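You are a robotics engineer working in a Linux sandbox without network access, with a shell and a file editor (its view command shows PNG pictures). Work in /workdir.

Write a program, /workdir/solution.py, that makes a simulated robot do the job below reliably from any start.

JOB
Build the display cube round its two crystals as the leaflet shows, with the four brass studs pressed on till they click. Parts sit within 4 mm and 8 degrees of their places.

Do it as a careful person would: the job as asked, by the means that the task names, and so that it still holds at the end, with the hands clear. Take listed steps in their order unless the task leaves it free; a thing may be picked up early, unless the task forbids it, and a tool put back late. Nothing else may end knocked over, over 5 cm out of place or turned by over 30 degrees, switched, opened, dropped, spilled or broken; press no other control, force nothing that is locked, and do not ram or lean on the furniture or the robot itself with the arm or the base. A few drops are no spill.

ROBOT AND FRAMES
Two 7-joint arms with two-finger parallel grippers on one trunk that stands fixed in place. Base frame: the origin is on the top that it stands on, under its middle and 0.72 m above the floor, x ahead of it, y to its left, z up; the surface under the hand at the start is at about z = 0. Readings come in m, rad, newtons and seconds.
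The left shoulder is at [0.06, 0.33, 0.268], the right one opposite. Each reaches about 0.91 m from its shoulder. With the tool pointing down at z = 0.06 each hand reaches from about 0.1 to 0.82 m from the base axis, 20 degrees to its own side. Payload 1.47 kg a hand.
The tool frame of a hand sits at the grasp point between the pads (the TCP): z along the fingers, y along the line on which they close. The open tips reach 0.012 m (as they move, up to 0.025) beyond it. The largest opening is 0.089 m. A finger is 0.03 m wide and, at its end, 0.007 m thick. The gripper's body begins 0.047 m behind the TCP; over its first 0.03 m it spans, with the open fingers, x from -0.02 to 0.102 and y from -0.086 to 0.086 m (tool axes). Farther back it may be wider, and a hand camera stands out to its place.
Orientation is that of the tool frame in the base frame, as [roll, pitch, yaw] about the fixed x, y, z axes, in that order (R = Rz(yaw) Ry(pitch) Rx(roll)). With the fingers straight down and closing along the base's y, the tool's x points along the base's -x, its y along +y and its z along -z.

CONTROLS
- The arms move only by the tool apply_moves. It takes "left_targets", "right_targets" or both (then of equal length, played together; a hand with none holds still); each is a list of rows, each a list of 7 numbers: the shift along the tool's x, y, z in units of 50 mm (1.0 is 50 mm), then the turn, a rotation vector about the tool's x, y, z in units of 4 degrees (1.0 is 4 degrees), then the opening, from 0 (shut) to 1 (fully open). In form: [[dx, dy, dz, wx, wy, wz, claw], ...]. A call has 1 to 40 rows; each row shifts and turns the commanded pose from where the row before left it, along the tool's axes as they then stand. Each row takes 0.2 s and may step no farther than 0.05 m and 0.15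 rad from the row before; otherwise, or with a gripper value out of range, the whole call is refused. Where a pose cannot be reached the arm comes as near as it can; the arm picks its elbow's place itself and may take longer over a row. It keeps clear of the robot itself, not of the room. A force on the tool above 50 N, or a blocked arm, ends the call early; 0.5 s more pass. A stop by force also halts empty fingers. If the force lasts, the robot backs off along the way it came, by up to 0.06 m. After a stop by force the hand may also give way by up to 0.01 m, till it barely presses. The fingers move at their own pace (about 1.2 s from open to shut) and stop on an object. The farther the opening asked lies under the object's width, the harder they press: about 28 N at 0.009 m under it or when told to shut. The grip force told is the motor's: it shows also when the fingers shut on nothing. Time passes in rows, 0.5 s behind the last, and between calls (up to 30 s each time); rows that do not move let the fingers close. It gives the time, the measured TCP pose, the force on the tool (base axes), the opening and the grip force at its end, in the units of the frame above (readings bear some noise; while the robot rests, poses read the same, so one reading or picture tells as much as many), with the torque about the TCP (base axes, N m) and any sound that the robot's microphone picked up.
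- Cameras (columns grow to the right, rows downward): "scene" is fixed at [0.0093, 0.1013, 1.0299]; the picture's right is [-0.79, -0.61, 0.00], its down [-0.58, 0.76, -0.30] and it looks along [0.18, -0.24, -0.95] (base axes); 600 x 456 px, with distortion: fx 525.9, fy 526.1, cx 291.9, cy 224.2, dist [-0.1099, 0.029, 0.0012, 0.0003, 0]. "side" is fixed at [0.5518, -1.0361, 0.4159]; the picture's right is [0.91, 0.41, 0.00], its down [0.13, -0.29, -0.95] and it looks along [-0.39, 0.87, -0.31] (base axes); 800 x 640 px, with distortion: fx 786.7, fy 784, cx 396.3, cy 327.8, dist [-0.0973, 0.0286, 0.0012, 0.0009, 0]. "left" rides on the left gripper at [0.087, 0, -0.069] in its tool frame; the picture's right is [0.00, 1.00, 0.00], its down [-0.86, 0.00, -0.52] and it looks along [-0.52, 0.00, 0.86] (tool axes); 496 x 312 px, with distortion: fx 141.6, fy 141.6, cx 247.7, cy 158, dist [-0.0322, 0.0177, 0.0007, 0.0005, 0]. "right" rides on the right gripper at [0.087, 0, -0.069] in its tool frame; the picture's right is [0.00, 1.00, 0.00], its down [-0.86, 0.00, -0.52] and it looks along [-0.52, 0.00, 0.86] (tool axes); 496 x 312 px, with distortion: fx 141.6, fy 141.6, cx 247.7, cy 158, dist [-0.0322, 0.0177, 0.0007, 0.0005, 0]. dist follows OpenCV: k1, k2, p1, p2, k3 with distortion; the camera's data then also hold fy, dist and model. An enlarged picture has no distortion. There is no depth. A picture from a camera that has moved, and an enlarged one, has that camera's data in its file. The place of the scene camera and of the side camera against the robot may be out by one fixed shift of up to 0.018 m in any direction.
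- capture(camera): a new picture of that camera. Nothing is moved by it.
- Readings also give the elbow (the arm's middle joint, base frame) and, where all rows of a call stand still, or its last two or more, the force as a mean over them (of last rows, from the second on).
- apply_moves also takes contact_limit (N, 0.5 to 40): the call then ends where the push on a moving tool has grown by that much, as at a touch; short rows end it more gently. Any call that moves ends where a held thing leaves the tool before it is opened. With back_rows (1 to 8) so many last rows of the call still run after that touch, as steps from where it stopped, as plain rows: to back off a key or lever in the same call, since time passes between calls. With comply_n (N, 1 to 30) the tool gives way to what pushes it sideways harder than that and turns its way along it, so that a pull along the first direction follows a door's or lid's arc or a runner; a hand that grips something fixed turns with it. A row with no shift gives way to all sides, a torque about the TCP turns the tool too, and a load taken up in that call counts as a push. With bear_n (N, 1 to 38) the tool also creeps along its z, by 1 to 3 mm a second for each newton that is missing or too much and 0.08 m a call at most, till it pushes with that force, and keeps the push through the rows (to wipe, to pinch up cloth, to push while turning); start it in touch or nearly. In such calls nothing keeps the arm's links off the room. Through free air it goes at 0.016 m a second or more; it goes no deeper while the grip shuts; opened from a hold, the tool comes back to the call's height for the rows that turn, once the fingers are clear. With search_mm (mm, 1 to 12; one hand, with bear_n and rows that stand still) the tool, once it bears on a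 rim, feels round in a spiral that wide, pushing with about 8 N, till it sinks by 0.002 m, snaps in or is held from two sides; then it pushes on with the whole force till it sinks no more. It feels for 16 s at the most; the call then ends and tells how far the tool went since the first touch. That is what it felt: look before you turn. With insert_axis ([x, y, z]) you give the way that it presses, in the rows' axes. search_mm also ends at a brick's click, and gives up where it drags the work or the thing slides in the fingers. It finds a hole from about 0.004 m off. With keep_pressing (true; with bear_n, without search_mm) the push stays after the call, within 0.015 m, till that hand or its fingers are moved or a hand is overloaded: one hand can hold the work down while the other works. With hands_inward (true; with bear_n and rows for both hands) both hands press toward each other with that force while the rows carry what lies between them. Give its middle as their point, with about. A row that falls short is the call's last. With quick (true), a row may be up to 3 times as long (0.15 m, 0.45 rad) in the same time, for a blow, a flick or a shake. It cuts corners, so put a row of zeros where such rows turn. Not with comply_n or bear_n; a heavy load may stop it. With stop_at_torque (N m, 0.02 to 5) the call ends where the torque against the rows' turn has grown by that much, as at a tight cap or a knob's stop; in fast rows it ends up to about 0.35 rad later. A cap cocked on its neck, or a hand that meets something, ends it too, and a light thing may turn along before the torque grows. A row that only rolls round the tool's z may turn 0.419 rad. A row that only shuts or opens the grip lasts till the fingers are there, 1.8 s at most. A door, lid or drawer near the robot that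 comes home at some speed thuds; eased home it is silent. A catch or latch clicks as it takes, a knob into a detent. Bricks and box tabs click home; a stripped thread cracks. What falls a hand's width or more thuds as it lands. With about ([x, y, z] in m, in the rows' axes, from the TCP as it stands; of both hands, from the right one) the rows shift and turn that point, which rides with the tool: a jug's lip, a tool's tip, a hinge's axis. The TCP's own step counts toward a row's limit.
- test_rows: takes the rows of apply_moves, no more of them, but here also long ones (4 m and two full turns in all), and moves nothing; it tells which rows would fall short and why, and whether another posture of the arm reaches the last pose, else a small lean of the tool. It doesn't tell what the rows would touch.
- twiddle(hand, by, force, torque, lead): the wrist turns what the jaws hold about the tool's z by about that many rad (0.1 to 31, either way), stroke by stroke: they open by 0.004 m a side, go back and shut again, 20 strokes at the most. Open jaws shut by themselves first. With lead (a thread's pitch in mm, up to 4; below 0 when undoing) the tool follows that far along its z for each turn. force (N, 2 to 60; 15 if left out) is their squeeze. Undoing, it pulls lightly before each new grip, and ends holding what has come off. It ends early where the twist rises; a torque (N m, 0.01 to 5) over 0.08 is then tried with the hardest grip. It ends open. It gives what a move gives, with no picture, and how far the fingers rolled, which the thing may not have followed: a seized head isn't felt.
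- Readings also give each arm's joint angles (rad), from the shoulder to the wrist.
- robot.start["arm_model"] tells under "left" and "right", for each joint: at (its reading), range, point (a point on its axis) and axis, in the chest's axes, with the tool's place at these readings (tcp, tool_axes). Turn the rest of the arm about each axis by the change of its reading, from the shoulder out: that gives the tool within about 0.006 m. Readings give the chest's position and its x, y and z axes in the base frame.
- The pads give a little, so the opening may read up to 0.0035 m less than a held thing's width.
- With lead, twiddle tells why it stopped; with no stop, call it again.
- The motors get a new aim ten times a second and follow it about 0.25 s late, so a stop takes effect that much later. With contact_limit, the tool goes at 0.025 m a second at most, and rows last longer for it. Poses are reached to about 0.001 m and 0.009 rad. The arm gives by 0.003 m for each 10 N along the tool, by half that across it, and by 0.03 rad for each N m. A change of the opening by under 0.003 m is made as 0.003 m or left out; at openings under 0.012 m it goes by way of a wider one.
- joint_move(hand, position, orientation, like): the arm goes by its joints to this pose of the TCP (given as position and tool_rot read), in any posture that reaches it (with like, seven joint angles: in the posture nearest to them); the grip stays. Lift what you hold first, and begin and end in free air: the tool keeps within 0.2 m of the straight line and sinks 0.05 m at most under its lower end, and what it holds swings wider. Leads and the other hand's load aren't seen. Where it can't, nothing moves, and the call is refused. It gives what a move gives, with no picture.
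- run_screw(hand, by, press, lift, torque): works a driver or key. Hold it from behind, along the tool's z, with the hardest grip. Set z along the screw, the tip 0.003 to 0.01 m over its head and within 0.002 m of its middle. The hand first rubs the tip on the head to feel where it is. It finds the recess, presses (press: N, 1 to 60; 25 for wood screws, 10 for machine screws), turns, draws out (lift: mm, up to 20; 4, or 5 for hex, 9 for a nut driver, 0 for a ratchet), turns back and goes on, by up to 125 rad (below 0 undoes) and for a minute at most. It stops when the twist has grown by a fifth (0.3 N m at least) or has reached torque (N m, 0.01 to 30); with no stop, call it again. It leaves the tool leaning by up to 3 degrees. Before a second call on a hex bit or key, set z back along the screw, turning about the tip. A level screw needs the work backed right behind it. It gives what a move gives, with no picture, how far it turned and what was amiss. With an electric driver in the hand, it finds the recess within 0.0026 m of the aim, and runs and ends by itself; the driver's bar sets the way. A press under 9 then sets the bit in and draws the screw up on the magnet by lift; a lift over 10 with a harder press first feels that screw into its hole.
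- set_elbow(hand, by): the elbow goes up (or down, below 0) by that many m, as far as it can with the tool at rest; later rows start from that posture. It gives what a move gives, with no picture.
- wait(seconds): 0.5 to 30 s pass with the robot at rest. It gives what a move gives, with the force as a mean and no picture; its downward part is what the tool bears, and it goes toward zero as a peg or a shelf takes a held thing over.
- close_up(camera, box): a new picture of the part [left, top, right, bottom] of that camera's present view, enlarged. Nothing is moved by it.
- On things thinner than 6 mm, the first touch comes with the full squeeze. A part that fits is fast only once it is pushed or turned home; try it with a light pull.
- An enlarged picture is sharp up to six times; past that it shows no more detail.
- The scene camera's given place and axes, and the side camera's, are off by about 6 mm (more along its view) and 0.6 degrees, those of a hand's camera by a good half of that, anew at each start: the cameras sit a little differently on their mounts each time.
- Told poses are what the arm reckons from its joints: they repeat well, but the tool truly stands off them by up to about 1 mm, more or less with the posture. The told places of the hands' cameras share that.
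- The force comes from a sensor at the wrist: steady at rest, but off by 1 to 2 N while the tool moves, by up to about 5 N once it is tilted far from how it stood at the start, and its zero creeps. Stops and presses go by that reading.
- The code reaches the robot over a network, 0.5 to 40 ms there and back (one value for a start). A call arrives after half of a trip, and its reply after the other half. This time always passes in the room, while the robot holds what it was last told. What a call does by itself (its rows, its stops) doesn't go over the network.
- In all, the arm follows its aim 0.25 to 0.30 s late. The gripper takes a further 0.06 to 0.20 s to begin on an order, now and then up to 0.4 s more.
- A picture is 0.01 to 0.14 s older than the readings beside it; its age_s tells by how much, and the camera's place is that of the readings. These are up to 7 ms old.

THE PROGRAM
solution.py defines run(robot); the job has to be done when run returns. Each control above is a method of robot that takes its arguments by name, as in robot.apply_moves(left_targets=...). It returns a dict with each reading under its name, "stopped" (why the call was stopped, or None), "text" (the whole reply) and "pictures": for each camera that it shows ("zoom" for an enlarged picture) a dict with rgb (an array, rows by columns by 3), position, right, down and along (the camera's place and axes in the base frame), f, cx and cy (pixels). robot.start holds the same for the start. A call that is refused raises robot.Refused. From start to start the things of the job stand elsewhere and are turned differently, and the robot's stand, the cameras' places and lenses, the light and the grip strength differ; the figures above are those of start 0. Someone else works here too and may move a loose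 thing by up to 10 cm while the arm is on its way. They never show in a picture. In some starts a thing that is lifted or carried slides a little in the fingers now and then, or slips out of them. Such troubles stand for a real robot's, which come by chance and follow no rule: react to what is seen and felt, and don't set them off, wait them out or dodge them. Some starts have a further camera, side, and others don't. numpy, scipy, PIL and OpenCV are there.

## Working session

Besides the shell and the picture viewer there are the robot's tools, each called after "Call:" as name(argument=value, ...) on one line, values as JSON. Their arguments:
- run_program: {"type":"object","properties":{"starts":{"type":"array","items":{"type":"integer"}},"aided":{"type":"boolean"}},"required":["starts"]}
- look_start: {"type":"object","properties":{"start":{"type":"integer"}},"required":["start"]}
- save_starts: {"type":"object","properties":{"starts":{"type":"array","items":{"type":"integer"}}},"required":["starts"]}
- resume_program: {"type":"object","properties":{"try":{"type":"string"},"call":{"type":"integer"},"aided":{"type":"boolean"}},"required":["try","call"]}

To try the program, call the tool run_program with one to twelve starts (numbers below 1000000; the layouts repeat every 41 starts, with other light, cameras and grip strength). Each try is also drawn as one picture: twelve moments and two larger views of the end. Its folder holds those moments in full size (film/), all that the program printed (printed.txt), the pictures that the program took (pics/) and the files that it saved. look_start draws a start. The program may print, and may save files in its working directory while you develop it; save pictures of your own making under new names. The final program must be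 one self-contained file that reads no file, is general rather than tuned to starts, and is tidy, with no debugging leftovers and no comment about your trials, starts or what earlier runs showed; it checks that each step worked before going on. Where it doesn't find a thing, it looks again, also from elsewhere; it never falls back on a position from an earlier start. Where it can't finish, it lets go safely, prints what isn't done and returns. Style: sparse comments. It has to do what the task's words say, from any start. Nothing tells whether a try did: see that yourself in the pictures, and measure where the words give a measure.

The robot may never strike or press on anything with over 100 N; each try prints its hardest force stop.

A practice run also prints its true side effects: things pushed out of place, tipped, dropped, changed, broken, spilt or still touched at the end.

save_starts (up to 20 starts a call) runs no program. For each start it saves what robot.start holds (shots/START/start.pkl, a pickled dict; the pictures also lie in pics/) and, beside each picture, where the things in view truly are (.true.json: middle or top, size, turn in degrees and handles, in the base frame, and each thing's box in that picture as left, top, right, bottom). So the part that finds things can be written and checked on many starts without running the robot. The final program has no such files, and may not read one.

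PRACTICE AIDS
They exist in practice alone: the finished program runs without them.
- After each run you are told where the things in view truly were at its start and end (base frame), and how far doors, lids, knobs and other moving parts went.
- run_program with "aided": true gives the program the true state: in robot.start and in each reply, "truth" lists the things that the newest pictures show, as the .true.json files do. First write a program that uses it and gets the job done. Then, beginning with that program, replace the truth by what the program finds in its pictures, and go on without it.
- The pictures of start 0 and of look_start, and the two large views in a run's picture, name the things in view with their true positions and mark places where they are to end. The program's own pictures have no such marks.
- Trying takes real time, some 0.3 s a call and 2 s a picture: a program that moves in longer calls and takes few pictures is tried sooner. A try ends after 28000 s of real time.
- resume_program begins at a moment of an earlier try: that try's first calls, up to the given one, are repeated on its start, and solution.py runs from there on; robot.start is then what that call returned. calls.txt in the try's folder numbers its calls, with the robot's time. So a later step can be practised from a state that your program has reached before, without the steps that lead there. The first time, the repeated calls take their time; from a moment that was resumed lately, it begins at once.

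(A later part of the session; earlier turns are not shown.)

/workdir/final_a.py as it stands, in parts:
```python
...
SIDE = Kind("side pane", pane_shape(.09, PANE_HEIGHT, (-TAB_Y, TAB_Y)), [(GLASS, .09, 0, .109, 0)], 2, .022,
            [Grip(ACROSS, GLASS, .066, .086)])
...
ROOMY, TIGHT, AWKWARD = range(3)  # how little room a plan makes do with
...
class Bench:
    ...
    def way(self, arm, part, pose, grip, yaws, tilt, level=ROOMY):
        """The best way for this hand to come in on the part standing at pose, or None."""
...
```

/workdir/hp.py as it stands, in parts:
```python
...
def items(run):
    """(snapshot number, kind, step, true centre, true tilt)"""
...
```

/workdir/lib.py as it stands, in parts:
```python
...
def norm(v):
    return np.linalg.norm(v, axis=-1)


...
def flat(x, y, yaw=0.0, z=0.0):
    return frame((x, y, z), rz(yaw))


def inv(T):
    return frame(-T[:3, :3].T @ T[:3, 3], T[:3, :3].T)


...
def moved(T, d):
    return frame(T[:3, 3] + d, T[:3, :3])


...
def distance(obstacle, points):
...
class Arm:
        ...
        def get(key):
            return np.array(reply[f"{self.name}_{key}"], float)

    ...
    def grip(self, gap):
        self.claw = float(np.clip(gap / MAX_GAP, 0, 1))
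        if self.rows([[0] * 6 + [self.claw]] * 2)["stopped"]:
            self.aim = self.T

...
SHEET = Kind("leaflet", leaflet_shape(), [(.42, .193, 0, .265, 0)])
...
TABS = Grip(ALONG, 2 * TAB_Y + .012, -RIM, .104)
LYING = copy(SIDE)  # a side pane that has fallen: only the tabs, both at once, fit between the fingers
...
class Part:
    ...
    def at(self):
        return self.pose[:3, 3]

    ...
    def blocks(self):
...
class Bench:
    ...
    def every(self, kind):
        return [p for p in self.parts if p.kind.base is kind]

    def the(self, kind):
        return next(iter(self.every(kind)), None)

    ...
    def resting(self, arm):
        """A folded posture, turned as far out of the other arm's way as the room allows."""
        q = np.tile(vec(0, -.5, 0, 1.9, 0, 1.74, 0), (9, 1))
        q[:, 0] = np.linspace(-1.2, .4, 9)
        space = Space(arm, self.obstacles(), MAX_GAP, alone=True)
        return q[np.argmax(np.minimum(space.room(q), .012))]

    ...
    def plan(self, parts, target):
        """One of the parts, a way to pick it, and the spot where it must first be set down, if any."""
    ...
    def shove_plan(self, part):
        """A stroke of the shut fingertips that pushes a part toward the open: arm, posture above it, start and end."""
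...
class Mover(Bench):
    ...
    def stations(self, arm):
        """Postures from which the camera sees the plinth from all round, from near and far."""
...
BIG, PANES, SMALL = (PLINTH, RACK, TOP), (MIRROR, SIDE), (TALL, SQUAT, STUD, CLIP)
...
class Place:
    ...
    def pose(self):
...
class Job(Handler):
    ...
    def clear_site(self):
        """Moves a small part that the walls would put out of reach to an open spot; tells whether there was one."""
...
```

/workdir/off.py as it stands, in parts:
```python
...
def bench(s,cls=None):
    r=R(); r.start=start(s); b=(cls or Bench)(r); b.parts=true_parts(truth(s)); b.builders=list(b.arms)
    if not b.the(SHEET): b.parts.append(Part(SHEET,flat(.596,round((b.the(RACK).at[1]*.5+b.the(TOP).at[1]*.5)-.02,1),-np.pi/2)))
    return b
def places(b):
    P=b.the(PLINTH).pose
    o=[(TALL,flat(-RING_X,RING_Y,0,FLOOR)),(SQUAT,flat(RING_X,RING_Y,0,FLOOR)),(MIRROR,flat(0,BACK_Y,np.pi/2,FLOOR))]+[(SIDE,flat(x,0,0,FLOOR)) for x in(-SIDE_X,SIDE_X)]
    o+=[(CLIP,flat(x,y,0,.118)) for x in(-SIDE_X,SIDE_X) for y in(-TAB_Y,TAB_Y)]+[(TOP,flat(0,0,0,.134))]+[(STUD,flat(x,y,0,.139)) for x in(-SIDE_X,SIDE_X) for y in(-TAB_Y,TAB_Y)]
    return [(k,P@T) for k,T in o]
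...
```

View /tmp/m.png

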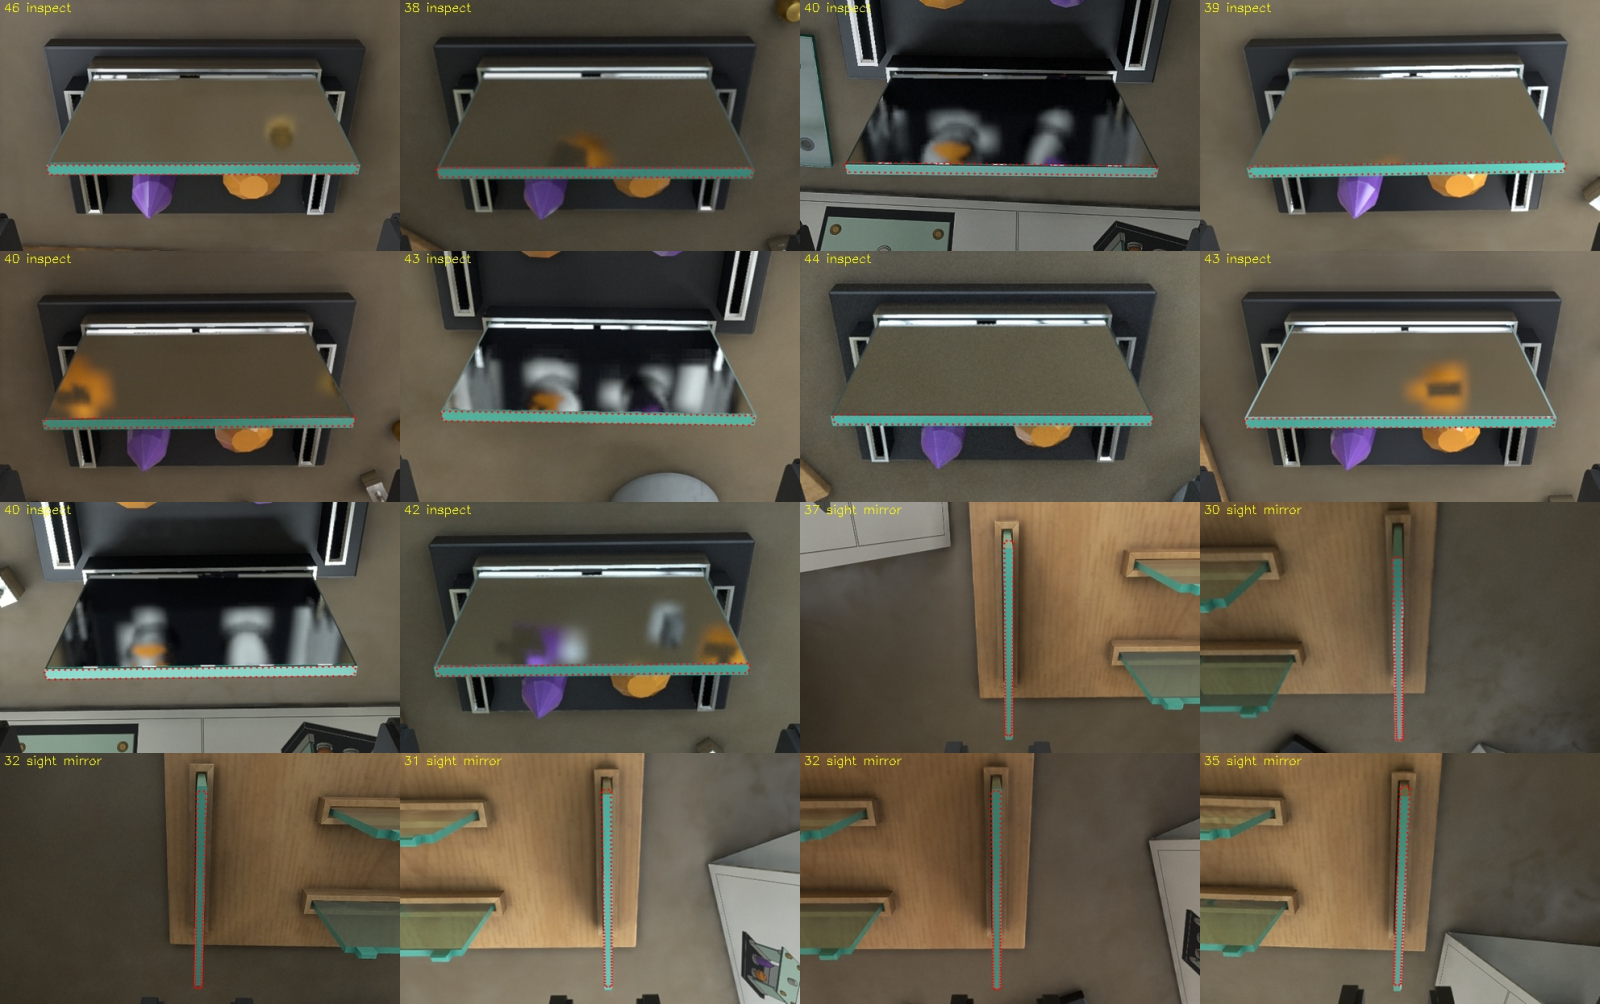

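```bash
cd /workdir; for r in runs/0{18,19,2,3}*; do [ -f $r/log.txt ] && ! grep -q INJECT $r/log.txt && { n=$(grep -c "^pick" $r/log.txt); d=$(grep -E "DROPPED|^LOST" $r/log.txt | cut -c1-75 | tr '\n' ';'); [ -n "$d" ] && echo "$r $n $d" | cut -c1-260; }; done; echo; for r in runs/0{18,19,2,3}*; do [ -f $r/log.txt ] && ! grep -q INJECT $r/log.txt && grep -c "^pick" $r/log.txt; done | awk '{n++; s+=$1} END{print n, s}'
```

```text
runs/018_start0 24 LOST the stud is not where it was;LOST the stud is not where it was;LOST the stud is not where it was;LOST the stud is not where it was;
runs/023_start10 0 LOST the plinth is not where it was;LOST the plinth is not where it was;LOST the plinth is not where it was;LOST the plinth is not where it was;
runs/023_start6 19 LOST the stud is not where it was;
runs/023_start7 2 LOST the plinth is not where it was;LOST the plinth is not where it was;  DROPPED squat crystal [303.1 67.5 80.3 | -179.7 0.1 90.1] None;LOST the squat crystal is not where it was;
runs/023_start9 0 LOST the plinth is not where it was;LOST the plinth is not where it was;LOST the plinth is not where it was;LOST the plinth is not where it was;
runs/025_start2 19   DROPPED side pane [271.6 219.4 174.5 | 179.9 0.2 175.0] stopped in row 7 ;LOST the side pane is not where it was;
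runs/025_start7 19   DROPPED squat crystal [421.8 169.3 97.3 | -180.0 -0.2 -0.1] stopped in ro;LOST the squat crystal is not where it was;LOST the clip is not where it was;LOST the clip is not where it was;LOST the clip is not where it was;LOST the clip is not
runs/026_start24 23 LOST the clip is not where it was;LOST the top pane is not where it was;LOST the stud is not where it was;
runs/026_start4 29 LOST the stud is not where it was;
runs/027_start17 17   DROPPED clip [438.9 411.4 92.5 | 180.0 20.0 30.1] stopped (left hand): th;LOST the clip is not where it was;
runs/027_start24 28   DROPPED stud [445.9 279.9 74.1 | -180.0 28.3 -114.9] stopped in row 5 (le;LOST the stud is not where it was;LOST the stud is not where it was;LOST the stud is not where it was;LOST the stud is not where it was;LOST the stud is not where i
runs/027_start28 18   DROPPED clip [419.3 176.0 88.4 | 179.9 0.0 -149.1] stopped in row 6 (left;LOST the clip is not where it was;LOST the clip is not where it was;  DROPPED clip [182.1 -23.0 160.7 | -179.9 0.1 -157.2] None;LOST the clip is not where it was;
runs/028_start53 8   DROPPED side pane [314.6 334.3 354.6 | -165.5 26.7 52.6] stopped (left ha;LOST the side pane is not where it was;
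runs/028_start59 25   DROPPED clip [291.5 75.8 117.2 | -179.5 0.6 78.7] stopped (left hand): th;LOST the clip is not where it was;LOST the clip is not where it was;
runs/028_start62 8   DROPPED squat crystal [392.3 -104.0 97.6 | -180.0 0.1 -60.1] stopped in r;LOST the squat crystal is not where it was;LOST the squat crystal is not where it was;  DROPPED clip [291.9 -281.6 89.9 | -179.9 11.6 58.6] stopped in row 5 (lef;LOS
runs/028_start76 17 LOST the clip is not where it was;LOST the clip is not where it was;LOST the clip is not where it was;LOST the clip is not where it was;LOST the clip is not where it was;LOST the clip is not where it was;LOST the clip is not where it was;
runs/029_start62 1   DROPPED tall crystal [190.9 -128.5 126.3 | -179.9 -0.1 161.1] stopped in ;LOST the tall crystal is not where it was;
runs/029_start66 26 LOST the stud is not where it was;
runs/029_start71 22   DROPPED clip [199.9 -278.1 83.2 | 179.8 20.2 77.2] stopped in row 6 (left;LOST the clip is not where it was;LOST the clip is not where it was;LOST the clip is not where it was;  DROPPED top pane [428.7 -180.1 191.6 | -179.9 -1.0 -55.9] st
runs/029_start73 17 LOST the plinth is not where it was;
runs/029_start76 11 LOST the tall crystal is not where it was;LOST the clip is not where it was;
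runs/029_start77 16   DROPPED clip [408.6 157.0 88.8 | 180.0 11.5 1.0] stopped in row 6 (left h;LOST the clip is not where it was;
runs/031_start116 20   DROPPED clip [444.9 -280.8 88.4 | -179.9 0.1 89.3] stopped in row 6 (righ;LOST the clip is not where it was;LOST the clip is not where it was;
runs/031_start119 22   DROPPED clip [-7.9 -232.6 174.4 | -155.4 15.9 129.0] stopped (left hand):;LOST the clip is not where it was;LOST the clip is not where it was;LOST the clip is not where it was;
runs/031_start120 18   DROPPED stud [436.8 16.9 90.2 | -180.0 11.5 -60.0] stopped in row 5 (righ;LOST the stud is not where it was;LOST the stud is not where it was;LOST the stud is not where it was;
runs/032_start125 18   DROPPED stud [195.1 -101.6 166.5 | -180.0 11.5 55.6] stopped (left hand):;LOST the stud is not where it was;LOST the stud is not where it was;
runs/032_start127 21 LOST the stud is not where it was;
runs/032_start128 21 LOST the stud is not where it was;
runs/032_start130 18 LOST the top pane is not where it was;
runs/032_start131 21 LOST the stud is not where it was;
runs/033_start134 20 LOST the squat crystal is not where it was;LOST the squat crystal is not where it was;
runs/033_start138 20 LOST the left arm finds no way;LOST the clip is not where it was;
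runs/033_start139 17 LOST the top pane is not where it was;
runs/033_start141 21   DROPPED squat crystal [444.4 419.5 99.6 | -179.9 -11.5 0.0] stopped in ro;LOST the squat crystal is not where it was;
runs/033_start144 24   DROPPED clip [271.9 -405.7 83.1 | -179.8 28.8 -50.1] stopped in row 5 (ri;LOST the clip is not where it was;LOST the clip is not where it was;LOST the clip is not where it was;  DROPPED stud [448.6 -326.1 135.4 | -138.1 -43.9 61.0] stopp
runs/034_start148 7   DROPPED side pane [307.6 118.6 257.0 | -179.9 0.2 -67.4] stopped (right h;LOST the side pane is not where it was;
runs/034_start154 18 LOST the squat crystal is not where it was;
runs/034_start158 21 LOST the top pane is not where it was;  DROPPED top pane [404.9 -378.6 90.2 | -180.0 0.1 -17.8] stopped in row 6 ;LOST the top pane is not where it was;  DROPPED top pane [406.3 -378.8 85.9 | -179.9 0.0 -17.3] stopped in row 6 ;LOST the to

80 1340
```

```bash
cd /workdir && cat off.py off2.py; nproc; free -g | head -2
```

```text
import time,sys
from dev import *
import lib
from lib import *
class R: pass
NAMES={'cube plinth':PLINTH,'tall crystal':TALL,'squat crystal':SQUAT,'mirror pane':MIRROR,'side pane':SIDE,'chrome clip':CLIP,'top pane':TOP,'brass stud':STUD,'display cube leaflet':SHEET,'pane holder':RACK}
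def true_parts(th):
    P=[]
    for t in th:
        k=NAMES.get(t['name'])
        if k is None or any(p.kind is k and norm(p.at[:2]-t['centre'][:2])<.005 for p in P): continue
        P.append(Part(k,flat(*t['centre'][:2],np.radians(t['yaw'])+(np.pi/2 if k is MIRROR else 0),t['foot_top_z'][0])))
    g=lambda k:[p for p in P if p.kind is k]
    if not g(RACK):
        m=g(MIRROR)[0]; d=m.pose[:3,0]*np.sign(m.pose[:3,0]@(m.at-g(SIDE)[0].at)); c=m.at-.1*d
        P.append(Part(RACK,flat(c[0],c[1],np.arctan2(d[1],d[0])-np.pi/2)))
    return P
def bench(s,cls=None):
    r=R(); r.start=start(s); b=(cls or Bench)(r); b.parts=true_parts(truth(s)); b.builders=list(b.arms)
    if not b.the(SHEET): b.parts.append(Part(SHEET,flat(.596,round((b.the(RACK).at[1]*.5+b.the(TOP).at[1]*.5)-.02,1),-np.pi/2)))
    return b
def places(b):
    P=b.the(PLINTH).pose
    o=[(TALL,flat(-RING_X,RING_Y,0,FLOOR)),(SQUAT,flat(RING_X,RING_Y,0,FLOOR)),(MIRROR,flat(0,BACK_Y,np.pi/2,FLOOR))]+[(SIDE,flat(x,0,0,FLOOR)) for x in(-SIDE_X,SIDE_X)]
    o+=[(CLIP,flat(x,y,0,.118)) for x in(-SIDE_X,SIDE_X) for y in(-TAB_Y,TAB_Y)]+[(TOP,flat(0,0,0,.134))]+[(STUD,flat(x,y,0,.139)) for x in(-SIDE_X,SIDE_X) for y in(-TAB_Y,TAB_Y)]
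    return [(k,P@T) for k,T in o]
if __name__=='__main__':
  for s in map(int,sys.argv[1:]):
    b=bench(s,Job); t0=time.time(); out=[]
    for a in b.arms: a.q=b.resting(a)
    ns=[len(b.stations(a)) for a in b.arms]; b.builders=[a for a,n in zip(b.arms,ns) if n>=4]; out.append(str(ns))
    for k,T in places(b):
        ps=sorted([p for p in b.every(k) if not p.placed],key=lambda p:norm(p.at-T[:3,3])); p=ps[0]
        try: p,w,spot=b.plan(ps,T); tag=('' if spot is None else '*')+('W' if w.opening>.08 else '')+('!' if w.opening-w.grip.width<.01 else '')+('p' if w.grip in k.spare_grips else '')
        except Trouble: w=None
        out.append(f"{k.name[0]}{tag}{w.arm.name[0].upper()}{w.tilt or ''}" if w else f"{k.name[:2]}:FAIL{p.at[:2].round(3)}")
        p.pose,p.placed=T,True
    print(s,' '.join(out),'%.0fs'%(time.time()-t0),flush=True)
def kept(run,s,n,b):
    arms={a.name:a for a in b.arms}; out=[]
    for d,hand,table in pickle.load(open(f'/workdir/runs/{run:03d}_start{s}/look{n}.pkl','rb')):
        v=View.__new__(View); v.__dict__.update(d); v.cache={}; v.arm=arms.get(hand); op=v.open
        l=Look(v,vec([0,0,9,0]),table); v.open=op; out.append(l)
    return out
from off import *
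if __name__=='__main__':
  for s in map(int,sys.argv[1:]):
    b=bench(s,Job); t0=time.time(); out=[]
    for a in b.arms: a.q=b.resting(a)
    ns=[len(b.stations(a)) for a in b.arms]; b.builders=[a for a,n in zip(b.arms,ns) if n>=4]; out.append(str(ns))
    st=b.every(STUD)+b.every(CLIP); out.append('mingap %.0f'%(1e3*min(norm(p.at-q.at) for p in st for q in st if p is not q and p.kind is q.kind)))
    def pick(parts,plan):
        p,w,spot=plan(parts); out.append(f"<{p.kind.name[0]}{w.arm.name[0].upper()}{w.tilt}>"); p.pose=spot; return ()
    b.pick=pick; b.set_down=lambda:0
    try:
        while b.clear_site(): pass
    except Trouble as t: out.append('CLEARFAIL')
    for k,T in places(b):
        ps=sorted([p for p in b.every(k) if not p.placed],key=lambda p:norm(p.at-T[:3,3])); p=ps[0]
        try: p,w,spot=b.plan(ps,T); tag=('' if spot is None else '*')+('W' if w.opening>.08 else '')+('!' if w.opening-w.grip.width<.01 else '')+('p' if w.grip in k.spare_grips else '')
        except Trouble: w=None
        out.append(f"{k.name[0]}{tag}{w.arm.name[0].upper()}{w.tilt or ''}" if w else f"{k.name[:2]}:FAIL{p.at[:2].round(3)}")
        p.pose,p.placed=T,True
    print(s,' '.join(out),'%.0fs'%(time.time()-t0),flush=True)
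2
               total        used        free      shared  buff/cache   available
Mem:               3           0           2           0           0           3
```

```bash
cd /workdir && sed -i "s/^MISHAP=.*/MISHAP={}  # DEBUG/; s/^CUT=.*/CUT=99  # DEBUG/" src/dbg.py && cat src/a_kin.py src/dbg.py $(LC_ALL=C ls src/[b-k]*_*.py) > lib.py && cat > syn.py <<'E'
from off import *
lib.log=lambda *a:0
B=[bench(s,Job) for s in range(40)]
def gaps(b,p):
    o={}
    pt=np.array([[*p.at[:2],.004]])
    for q in b.parts:
        if q is p: continue
        key=q.kind.name if q.kind not in SMALL else 'small'
        if q.kind in PANES: continue
        d=min(distance(k,pt)[0] for k in q.blocks())-p.kind.radius
        o[key]=min(o.get(key,9),d)
    o['post']=norm(p.at[:2])-p.kind.radius
    o['foot']=min(norm(p.at[:2]-a.kin.shoulder[:2]) for a in b.arms)-p.kind.radius
    return o
G=[(p.kind,gaps(b,p)) for b in B for p in b.parts if p.kind in SMALL]
MIN={k:min(g[k] for _,g in G) for k in G[0][1]}
POOL={k:[inv(b.the(SHEET).pose)@p.pose for b in B for p in b.every(k)] for k in SMALL}
XMIN=min(p.at[0] for b in B for p in b.parts if p.kind in SMALL)
def synth(n):
    rng=np.random.default_rng(n); b=bench(n%40,Job); b.parts=[p for p in b.parts if p.kind not in SMALL]
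    for k in SMALL:
        for _ in range(k.count):
            while True:
                T=b.the(SHEET).pose@POOL[k][rng.integers(len(POOL[k]))]
                p=Part(k,flat(*(T[:2,3]+rng.uniform(-.02,.02,2)),rng.uniform(0,6.3)))
                g=gaps(b,p)
                if all(g.get(x,9)>=MIN[x] for x in MIN) and p.at[0]>=XMIN: break
            b.parts.append(p)
    return b
def trial(b,s):
    t0=time.time(); out=[]
    for a in b.arms: a.q=b.resting(a)
    ns=[len(b.stations(a)) for a in b.arms]; b.builders=[a for a,n in zip(b.arms,ns) if n>=4]; out.append(str(ns))
    def pick(parts,plan):
        p,w,spot=plan(parts); out.append(f"<{p.kind.name[0]}{w.arm.name[0].upper()}{w.tilt}>"); p.pose=spot; return ()
    b.pick=pick; b.set_down=lambda:0
    try:
        while b.clear_site(): pass
    except Trouble as t: out.append('CLEARFAIL')
    for k,T in places(b):
        ps=sorted([p for p in b.every(k) if not p.placed],key=lambda p:norm(p.at-T[:3,3])); p=ps[0]
        for n in range(4):
            try: p,w,spot=b.plan(ps,T); tag=('' if spot is None else '*')+('W' if w.opening>.08 else '')+('!' if w.opening-w.grip.width<.01 else '')+('p' if w.grip in k.spare_grips else ''); break
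            except Trouble:
                w=None; st=k in SMALL and b.shove_plan(p)
                if not st: break
                out.append(f'shove{p.at[:2].round(3)}'); p.pose=moved(p.pose,st[-1]-p.at)
        out.append(f"{k.name[0]}{tag}{w.arm.name[0].upper()}{w.tilt or ''}" if w else f"{k.name[:2]}:FAIL{p.at[:2].round(3)}")
        p.pose,p.placed=T,True
    print(s,' '.join(out),'%.0fs'%(time.time()-t0),flush=True)
if __name__=='__main__':
    print({k:round(v,3) for k,v in MIN.items()},XMIN,flush=True)
    for n in range(int(sys.argv[1]),int(sys.argv[2])): trial(synth(n),n)
E
mkdir -p /tmp/syn && cp lib.py syn.py off.py dev.py /tmp/syn/ && cd /tmp/syn && (OMP_NUM_THREADS=1 nohup python3 syn.py 0 200 > /workdir/o_syn.txt 2>&1 &) ; sleep 100; cat /workdir/o_syn.txt
```

```text
{'plinth': np.float64(0.016), 'small': np.float64(0.02), 'top pane': np.float64(0.021), 'leaflet': np.float64(0.009), 'rack': np.float64(0.022), 'post': np.float64(0.066), 'foot': np.float64(0.067)} -0.022
0 [8, 8] tL sL mL sR sR-0.25 c*pL-0.5 c*pR0.95 c*R0.65 c*R-0.5 tR sR-0.2 s*R-0.35 s*L0.35 s*L0.5 27s
1 [8, 8] tL sL mL-0.25 sL0.5 sL0.5 cL cR cL c*L-0.35 tL sL-0.2 sL-0.2 s*L-0.35 s*!R1.1 12s
2 [8, 8] t*R-0.65 sL mL sR sR cL0.2 cL-0.2 cR-0.2 c*R0.8 tR sL0.2 sL-0.2 s*L-0.35 s*L-0.35 16s
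3 [8, 8] tR0.2 sL mL sL0.5 sL-0.25 cR cL cL c*L-0.2 tL sL-0.2 sL-0.2 s*R-0.5 s*R-0.65 10s
```

```bash
cd /workdir && cat src/c_arm.py src/b_plan.py
```

```text
JOINT_STIFFNESS = 950.0
TOOL_GIVE = vec(.00015, .00015, .0003)


class Arm:
    def __init__(self, robot, name):
        self.robot, self.name = robot, name
        self.kin = Kinematics(name, robot.start)
        self.other = self.stand = self.guard = self.load = None
        self.mount, self.bias = np.zeros(6), np.zeros(3)
        self.shunned, self.barred, self.heard = [], [], ""  # postures and grips that have failed
        self.read(robot.start)
        self.aim = self.T
        self.claw = self.gap / MAX_GAP
        self.lens = robot.start["pictures"][name]
        self.eye = inv(self.T) @ View(self.lens).T

    def read(self, reply):
        def get(key):
            return np.array(reply[f"{self.name}_{key}"], float)

        self.T = frame(get("position") - self.bias, Rotation.from_euler("xyz", get("tool_rot")).as_matrix())
        self.q, self.force, self.gap = get("joint angles"), get("force"), float(get("finger_gap"))
        self.torque, self.reply = get("ft_torque"), reply
        return self.listen(reply)

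    def listen(self, reply):
        self.heard += "".join(line for line in reply["text"].lower().splitlines() if line.startswith("heard"))
        [log("   ", line) for line in reply["text"].splitlines() if line.startswith("heard")]  # DEBUG
        return reply

    def allows(self, poses):
        """Which of these poses of the tool are unlike the ones that have failed."""
        allowed = np.ones(len(poses), bool)
        for T in self.barred:
            allowed &= (norm((poses - T)[:, :3, 3]) > .012) | (norm(rotvec(poses[:, :3, :3] @ T[:3, :3].T)) > .22)
        return allowed

    def twist_about(self, point):
        return self.torque + np.cross(self.T[:3, 3] - point, self.force)

    def stands(self, posture):
        return norm(np.diff(self.kin.balls([self.q, posture])[0][:, LINK > 2], axis=0)).max() < .05

    def body(self, q=None):
        """The arm and its gripper as balls: x, y, z, radius."""
        centres, T = self.kin.balls(self.q if q is None else q)
        grip = hand_balls(self.gap)
        return np.vstack([np.c_[centres[0], LINK_BALLS[:, 4]],
                          np.c_[put(T[0], grip[:, :3]), grip[:, 3]][grip[:, 3] > .008]])

    def rows(self, rows, **options):
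        return self.read(self.robot.apply_moves(**{self.name + "_targets": rows}, **options))

    def steer(self, goal, step, rest=0, **options):
        start = self.aim
        n = int(max(norm(goal[:3, 3] - start[:3, 3]) / step, norm(turn_between(start, goal)) / .1)) + 1
        n = min(n, 40 - rest)
        poses = [between(start, goal, k / n) for k in range(n + 1)] + [goal] * rest
        rows = [[*((inv(a) @ b)[:3, 3] / .05), *(turn_between(a, b) / np.radians(4)), self.claw]
                for a, b in zip(poses, poses[1:])]
        self.aim = self.unloaded(self.T, self.force) if self.rows(rows, **options)["stopped"] else goal

    def glide(self, goal, step=.02, **options):
        """A straight move; tells whether it ran to its end."""
        self.steer(goal, step, **options)
        return self.arrived(goal)

    def settle(self, goal):
        """A short move in free air that makes good what it misses its goal by."""
        if self.glide(goal, step=.006) and norm((self.T - goal)[:2, 3]) < .0009:
            return
        self.aim = self.T
        self.glide(goal, step=.006)

    def arrived(self, goal):
        there = norm(self.T[:3, 3] - goal[:3, 3]) < .002 + .0004 * norm(self.force)
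        there = there and norm(turn_between(self.T, goal)) < .03 and not self.reply["stopped"]
        self.aim = goal if there else self.T
        return there

    def swing(self, path, space):
        """Follows joint-space waypoints in pieces short enough to be nearly straight; tells whether it arrived."""
        for a, b in zip(path, path[1:]):
            for n in range(1, 12):
                q = np.linspace(a, b, 2 * n + 1)
                p = self.kin.fk(q)[:, :3, 3]
                bulge = norm(p[1::2] - (p[:-1:2] + p[2::2]) / 2).max()
                if bulge < .025 and (np.abs(b - a) < n * vec(1, 1, 1, 1, 1, 1, 2.2)).all():
                    break
            if not all(self.take_posture(posture, space) for posture in q[2::2]):
                return False
        return True

    def take_posture(self, posture, space, halvings=2):
        goal = self.kin.fk(posture)
        try:
            self.read(self.robot.joint_move(
                hand=self.name, position=goal[:3, 3].tolist(), like=posture.tolist(),
                orientation=Rotation.from_matrix(goal[:3, :3]).as_euler("xyz").tolist()))
        except self.robot.Refused:
            log("REFUSED", __import__("sys").exc_info()[1], self.q, posture)  # DEBUG
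            if space.slide(self.q, goal) is None:
                halves = ((self.q + posture) / 2, posture)
                return halvings > 0 and all(self.take_posture(q, space, halvings - 1) for q in halves)
            self.glide(moved(goal, -self.bias))
        log("SWING OFF", self.reply["stopped"], posture, self.q) if not (self.arrived(moved(goal, -self.bias)) and self.stands(posture)) else 0  # DEBUG
        return self.arrived(moved(goal, -self.bias)) and self.stands(posture)

    def grip(self, gap):
        self.claw = float(np.clip(gap / MAX_GAP, 0, 1))
        if self.rows([[0] * 6 + [self.claw]] * 2)["stopped"]:
            self.aim = self.T

    def unloaded(self, T, force):
        """The aim at which the springy arm stands at T while it bears this force."""
        poses = self.kin.fk(self.q + np.vstack([np.zeros(7), 1e-4 * np.eye(7)]))
        J = np.hstack([poses[1:, :3, 3] - poses[0, :3, 3], rotvec(poses[1:, :3, :3] @ poses[0, :3, :3].T)]) / 1e-4
        give = J.T @ J[:, :3] @ force / JOINT_STIFFNESS
        give[:3] += T[:3, :3] @ (TOOL_GIVE * (force @ T[:3, :3]))
        return frame(T[:3, 3] - give[:3], rot(-give[3:]) @ T[:3, :3])

    def press(self, pose, force):
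        """Bears straight down with about this force, over pose and at the height that the hand has reached."""
        self.steer(self.unloaded(moved(pose, (self.T[2, 3] - pose[2, 3]) * UP), force * UP), .002, 2)

    def bear_down(self, pose, force, unburdened):
        """Presses till the hand sinks no farther, and gives way a little to what pushes it sideways."""
        aside = np.zeros(3)
        for _ in range(32):
            height = self.T[2, 3]
            self.press(moved(pose, aside), force)
            push, borne = (self.force - unburdened) * [1, 1, 0], (self.force - unburdened)[2]
            log("    bear", np.round((self.T[:3, 3] - pose[:3, 3]) * 1e3, 1), np.round(self.force - unburdened, 1))  # DEBUG
            if norm(push) > 1 and norm(aside) < .002:
                aside += min(.0003 * norm(push), .0007) * unit(push)
            elif height - self.T[2, 3] < .0005 and borne > force / 2:
                break
        return moved(pose, aside)

    def feel_in(self, force):
        self.rows([[0] * 6 + [self.claw]] * 8, bear_n=force, insert_axis=(-self.T[2, :3]).tolist(), search_mm=3)
        self.aim = self.unloaded(self.T, self.force)

    def holding(self):
        return -.004 < self.gap - self.load.way.grip.width < .003 and self.gap > .0015

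    def view(self, box=None):
        if box is None:
            return View(self.listen(self.robot.capture(camera=self.name))["pictures"][self.name], self)
        return View(self.listen(self.robot.close_up(camera=self.name, box=box))["pictures"]["zoom"], self)

    def camera_at(self, T):
        """What the camera would see with the tool at T, without a picture."""
        view = View(self.lens, self)
        view.told, view.tool = T @ self.eye, T
        return view

    def zoom(self, points):
        """An enlarged picture that holds all the points."""
        return self.view(self.camera_at(self.T).box_round(points))


def tip_of(gap):
    """How far the finger tips reach past the TCP."""
    return np.sqrt(.055 ** 2 - (gap / 2 - .009) ** 2) - .030


def fingertip(R):
    """The lowest place on the shut fingers' ends, in the frame of a tool that is turned by R."""
    return vec(-.0135 * np.sign(R[2, 0]) * (abs(R[2, 0]) > .1), 0, tip_of(0))


def hand_balls(gap):
    tip, half = tip_of(gap), gap / 2
    wide = gap / MAX_GAP
    elbow = vec(.046 + .031 * wide, -.047 - .025 * wide ** 2)
    balls = [[.086, 0, -.079, .021], [.058, 0, -.102, .012], [-.04, 0, -.103, .026], [0, 0, -.15, .043]]
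    for s in (-1, 1):
        balls += [[x, s * (half + .0035), tip - .0038, .0038] for x in (-.012, -.004, .004, .012)]
        balls += [[x, s * (half + .0085), tip - z, .0085] for x in (-.007, .007) for z in (.016, .03, .044)]
        balls += [[0, s * elbow[0], elbow[1], .013],
                  [0, s * (elbow[0] + half + .012) / 2, (elbow[1] + tip - .047) / 2, .013],
                  [0, s * .017, -.112, .04], [.008, s * .025, -.07, .028], [-.008, s * .025, -.07, .028]]
    return vec(*balls)


def block(T, centre, size, round_=0.0):
    """An obstacle: a box with its upright edges rounded."""
    return inv(T @ frame(centre)), vec(*size) / 2, round_


def drum(T, z0, z1, radius):
    return block(T, (0, 0, (z0 + z1) / 2), (2 * radius, 2 * radius, z1 - z0), radius)


def distance(obstacle, points):
    back, half, r = obstacle
    d = np.abs(put(back, points)) - half
    x, y = d[..., 0] + r, d[..., 1] + r
    side = np.hypot(np.maximum(x, 0), np.maximum(y, 0)) + np.minimum(np.maximum(x, y), 0) - r
    z = d[..., 2]
    return np.hypot(np.maximum(side, 0), np.maximum(z, 0)) + np.minimum(np.maximum(side, z), 0)


def stand_blocks(shoulders):
    blocks = [drum(frame(), 0, .047, .049), drum(frame(), 0, .09, .04),
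              block(frame(), (-.008, 0, .1), (.17, .054, .026), .005),
              drum(frame((.006, 0, .1), rot([0, -.22, 0])), 0, .8, .023),
              block(frame(), (-.13, 0, .8), (.16, .2, .16))]
    for x, y, _ in shoulders:
        blocks += [drum(flat(x, y), 0, .17, .048), drum(flat(x, y), 0, .013, .064),
                   block(flat(x, y), (-.06, 0, .03), (.07, .055, .04))]
    return blocks


def guard_balls(shoulders):
    """The zones round the arms' feet that the robot itself won't let a hand into."""
    return np.vstack([vec([.017, 0, .06, .07], [.009, 0, .13, .061], [.005, 0, .16, .061], [.003, 0, .19, .064])
                      + [x, y, 0, 0] for x, y, _ in shoulders])


# ---------------------------------------------------------------- motion

MAX_GAP = .0888
JOINT_MARGIN = .16


class Space:
    """What one arm has to keep clear of, at one moment."""

    def __init__(self, arm, things, gap=None, load=None, margin=.004, other=None, alone=False):
        self.kin, self.things, self.margin = arm.kin, things, margin
        self.stand, self.guard, self.shunned = arm.stand, arm.guard, arm.shunned
        self.hand = hand_balls(arm.gap if gap is None else gap)
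        self.fingers = len(self.hand)
        if load is not None:
            self.hand = np.vstack([self.hand, load])
        self.other = vec([0, 0, 9, 0]) if alone else arm.other.body(other)

    def hand_points(self, T):
        return np.einsum("nij,kj->nki", T[:, :3, :3], self.hand[:, :3]) + T[:, None, :3, 3]

    @staticmethod
    def apart(points, radii, blocks):
        room = np.full(len(points), 1.0)
        low, high = points.min((0, 1)), points.max((0, 1))
        for b in blocks:
            if distance(b, (low + high) / 2) < norm(high - low) / 2 + .12:
                room = np.minimum(room, (distance(b, points) - radii).min(1))
        return room

    def hand_room(self, T):
        """Clearance of the gripper and its load beyond the margin; below 0 is too close."""
        points, r = self.hand_points(T), self.hand[:, 3]
        spare = np.where(r > .01, .004, 0) + self.margin
        floor = (points[..., 2] - r - np.where(r > .01, .008, 0))[:, :self.fingers].min(1)
        if self.margin > .005:
            floor = np.minimum(floor, (points[..., 2] - r).min(1) - self.margin)
        guarded = norm(points[:, :self.fingers, None] - self.guard[:, :3]) - self.guard[:, 3] - r[:self.fingers, None]
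        return np.minimum.reduce([self.apart(points, r + spare, self.things),
                                  self.apart(points, r + spare + .001, self.stand),
                                  guarded.min((1, 2)) - min(self.margin, .006) + .0015,
                                  np.where(floor > 0, 1, floor)])

    def room(self, q):
        q = np.atleast_2d(q)
        links, T = self.kin.balls(q)
        r = LINK_BALLS[:, 4]
        big = self.hand[:, 3] > .008
        moving = np.concatenate([links, self.hand_points(T)[:, big]], 1)
        size = np.r_[r, self.hand[big, 3]]
        index = np.r_[LINK, np.full(big.sum(), 7)]
        arm = LINK >= 2
        rooms = [self.hand_room(T), links[:, arm, 2].min(1) - .08,
                 self.apart(links[:, arm], r[arm] + .012, self.things),
                 self.apart(links[:, arm], r[arm] + .008, self.stand),
                 (norm(moving[:, :, None] - self.other[:, :3]) - size[:, None] - self.other[:, 3]).min((1, 2)) - .028]
        for near, far in ((LINK <= 2, index >= 5), (LINK == 1, index == 4), ((LINK == 3) | (LINK == 4), index == 7)):
            gaps = norm(links[:, near, None] - moving[:, None, far]) - r[near, None] - size[far]
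            rooms.append(gaps.min((1, 2)) - .021)
        return np.minimum.reduce(rooms)

    def postures(self, goals, now):
        """For each goal, clear postures that reach it: (goal's index, posture, cost), cheapest first."""
        if not len(goals):
            return []
        kin = self.kin
        seeds, owner = [], []
        for i, T in enumerate(goals):
            x, y, _ = (put(T, [0, 0, -.24]) - kin.shoulder) * kin.mirror
            heading, reach = np.arctan2(y, x), np.hypot(x, y)
            lean, bend = np.interp(reach, [.1, .4, .7], [-.6, .1, 1.1]), np.interp(reach, [.1, .4, .7], [2.8, 2.1, .7])
            trials = [[heading - s, lean, s, bend, 0, 1.2, 0] for s in (0, .7, -.7)]
            trials += [[heading - s * .6, .9, s * 1.7, bend, -s * .9, 1.5, 0] for s in (1, -1)]
            seeds += trials + [now]
            owner += [i] * (len(trials) + 1)
        seeds, owner = np.array(seeds), np.array(owner)
        goals = np.array(goals)[owner]
        seeds[:, 0] = np.clip(wrap(seeds[:, 0]), -2.8, 2.8)
        rel = kin.fk(seeds)[:, :3, :3].transpose(0, 2, 1) @ goals[:, :3, :3]
        roll = np.arctan2(rel[:, 1, 0] - rel[:, 0, 1], rel[:, 0, 0] + rel[:, 1, 1])
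        seeds[:, 6] = np.clip(wrap(seeds[:, 6] + roll * kin.mirror[1]), -2.8, 2.8)
        q, ok = kin.ik(goals, seeds, slack=JOINT_MARGIN)
        ok &= (q[:, 3] > .5) & (q[:, 3] < 2.8)
        ok &= (np.abs(q[:, 2]) < 2.4) & (np.abs(q[:, 4]) < 2.2) & (np.abs(q[:, 5]) > .15)
        for posture in self.shunned:
            ok &= np.abs(q - posture).max(1) > .3
        q, owner = q[ok], owner[ok]
        if not len(q):
            return []
        room = self.room(q)
        edge = np.minimum(q - kin.low, kin.high - q).min(1)
        cost = (.06 * np.abs(q - now) @ vec(1, 1, 1, 1, .6, .6, .4) + .15 * np.abs(q[:, 2]) + .1 * np.abs(q[:, 4])
                + 25 * np.maximum(.025 - room, 0) + 2 * np.maximum(.4 - edge, 0) + np.maximum(.9 - q[:, 3], 0))
        return [(owner[k], q[k], cost[k]) for k in np.argsort(cost) if room[k] > 0]

    def slide(self, q, goal):
        """The posture after a straight move to goal, or None if that isn't clear."""
        start = self.kin.fk(q)
        steps = int(max(norm(goal[:3, 3] - start[:3, 3]) / .015, norm(turn_between(start, goal)) / .1)) + 1
        path = []
        for k in range(1, steps + 1):
            new, ok = self.kin.ik(between(start, goal, k / steps), q, steps=12, slack=0)
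            if not ok[0] or np.abs(new[0] - q).max() > .3:
                return None
            q = new[0]
            path.append(q)
        path = np.array(path)
        edge = np.minimum(path - self.kin.low, self.kin.high - path).min()
        return q if edge > JOINT_MARGIN - .05 and q[3] > .4 and self.room(path).min() > 0 else None

    def route(self, start, goal, rng):
        """Clear joint-space waypoints from start to goal, or None."""
        ends = np.minimum(self.room([start, goal]), 0) - .0005
        lowest = min(self.kin.fk([start, goal])[:, 2, 3].min() - .015, .2)

        def clear(a, b):
            n = int(np.abs(b - a) @ vec(.7, .7, .4, .5, .25, .3, .1) / .02) + 2
            q = np.linspace(a, b, n)
            need = np.minimum(np.where(norm(q - start) < .5, ends[0], 0), np.where(norm(q - goal) < .5, ends[1], 0))
            T = self.kin.fk(q)
            if T[:, 2, 2].max() > .3 or T[:, 2, 3].min() < lowest:
                return False
            return all((self.room(q[k::4]) >= need[k::4]).all() for k in range(min(4, n)))

        def shorten(path):
            out = [path[0]]
            while len(path) > 1:
                k = next(k for k in range(len(path) - 1, 0, -1) if k == 1 or clear(path[0], path[k]))
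                out.append(path[k])
                path = path[k:]
            return out

        def raised(q, dz):
            up, ok = self.kin.ik(moved(self.kin.fk(q), dz * UP), q, slack=JOINT_MARGIN)
            return up[0] if ok[0] else q

        if clear(start, goal):
            return [start, goal]
        for height in (.12, .18, .24, .32):
            path = [start, *(raised(q, max(height - self.kin.fk(q)[2, 3], 0)) for q in (start, goal)), goal]
            if all(clear(a, b) for a, b in zip(path, path[1:])):
                return shorten(path)
        trees = [([start], [-1]), ([goal], [-1])]
        low = np.maximum(np.minimum(start, goal) - .9, self.kin.low + JOINT_MARGIN)
        high = np.minimum(np.maximum(start, goal) + .9, self.kin.high - JOINT_MARGIN)

        def grow(tree, target, reach):
            k = int(np.argmin(norm(np.array(tree[0]) - target)))
            d = target - tree[0][k]
            new = tree[0][k] + d * min(1, reach / (norm(d) + 1e-9))
            if self.room(new)[0] <= 0 or not clear(tree[0][k], new):
                return False
            tree[0].append(new)
            tree[1].append(k)
            return True

        def trace(tree):
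            k, path = len(tree[0]) - 1, []
            while k >= 0:
                path.append(tree[0][k])
                k = tree[1][k]
            return path

        for n in range(700):
            a, b = trees[n % 2], trees[1 - n % 2]
            if grow(a, rng.uniform(low, high), rng.choice([.3, .6, 1.2])) and grow(b, a[0][-1], 99):
                return shorten(trace(trees[0])[::-1] + trace(trees[1])[1:])
        return None


def turn_between(A, B):
    return rotvec(A[:3, :3].T @ B[:3, :3])


def between(A, B, t):
    return frame(A[:3, 3] + t * (B[:3, 3] - A[:3, 3]), A[:3, :3] @ rot(t * turn_between(A, B)))
```

```bash
cd /workdir && cat o_syn.txt | grep -E "FAIL|shove|<" ; wc -l o_syn.txt; cat > ly4.py <<'E'
from off import *
lib.log=lambda *a:0
for s in range(40):
    b=bench(s,Job)
    for a in b.arms: a.q=b.resting(a)
    pl=places(b); out=[]
    for k,T in pl[:3]:
        p=b.every(k)[0]; p.pose,p.placed=T,True
    for i,p in enumerate(b.every(SIDE)):
        p.kind=LYING
        out.append(' '.join(a.name[0]+''.join('x' if b.way(a,p,pl[3+i][1],TABS,[0,np.pi],t,TIGHT) else '.' for t in (-.3,-.45,-.6,-.75,-.9,-1.05,-1.3,-1.571)) for a in b.arms))
        p.kind,p.pose,p.placed=SIDE,pl[3+i][1],True
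    print(s,' | '.join(out),flush=True)
E
OMP_NUM_THREADS=1 python3 ly4.py
```

```text
11 o_syn.txt
0 lxxxx.... rxxxx.... | l...xx... r........
1 l........ r........ | lxxxxxx.. rxxxxxx..
2 lxxx..... rxxx..... | lx....... r.....xx.
3 lxxxxxxx. r........ | lxxxxxxx. rxxxxxx..
4 l.x...... r........ | lxxxxxxx. rxxxxxxx.
5 lxxxxxx.. r........ | lxxxxxxx. rxxxxxxx.
6 lxxxxxx.. rxxxxxx.. | lx....... r......x.
7 l......x. rx....... | lxxxxxxx. rxxxxxxx.
8 lxxxx.... rxxxx.... | lxxxx.... rx.......
9 l........ rxxx..... | lxx...... r........
10 lxx...... r........ | lxxx.xxx. rxxx.....
11 lxxxxxxx. r........ | lxxxxxxx. rxxxxxx..
12 lxxxxx... rxx.xxx.. | lx..xx... rxxxx....
13 lxxxxxxx. r........ | lxxxxxxx. rxx......
14 l........ rxx...... | lxxxxxxx. rxxxxx...
15 lxxxxxxx. r........ | l.xxxxxx. r..xxxxx.
16 lx...x... rxxx..... | lxxxxxxx. rxxxxxx..
17 lxx.xxx.. rxxxx.... | lxxxx.... rxx.xxx..
18 lxxxxxxx. r........ | lxxxxxxx. rxxxxxxx.
19 lxxxx.... r.....xx. | l........ r........
20 lxxxxxxx. rxxxxxxx. | lx....... r......x.
21 lxx...... rx....... | lxxx..... rxxxxxx..
22 lx....... rx....... | lxxxxxx.. rxxxx....
23 l........ r........ | lxxxxxxx. rxxxxxx..
24 lxxxxxxx. rxxxx.... | l.....xx. r........
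25 lxxxx.... rxxxx.... | lx....... rxx......
26 lxxxxxxx. r........ | lxxxxxxx. r..xx..x.
27 lxxxxx... rxxxxxxx. | l........ r....xxx.
28 l........ r........ | lxxxxxxx. rxxx.xxx.
29 lxxxxxxx. rxxxxx... | lxxx..... rxx..xxx.
30 lxxxx.... rx....... | l........ rxxx.....
31 l...xxxx. r........ | lxxx..... rxx......
32 lxxxxxxx. r........ | lxxxxxxx. rxxxxxx..
33 lxxxxxx.. rxxxxx... | l........ r........
34 lxx...... rxx...... | lxxxx.... rxx.xxx..
35 lxx...... rxx...... | lxxx..... r........
36 lxxxxxxx. r........ | lxxxxxxx. rxxxxxx..
37 lxxx..... r........ | lxxxxxxx. rxxxxx...
38 l........ rx....... | lxxxxxxx. rxxxxxxx.
39 l........ r........ | lxxxxxx.. rxxxx....
```

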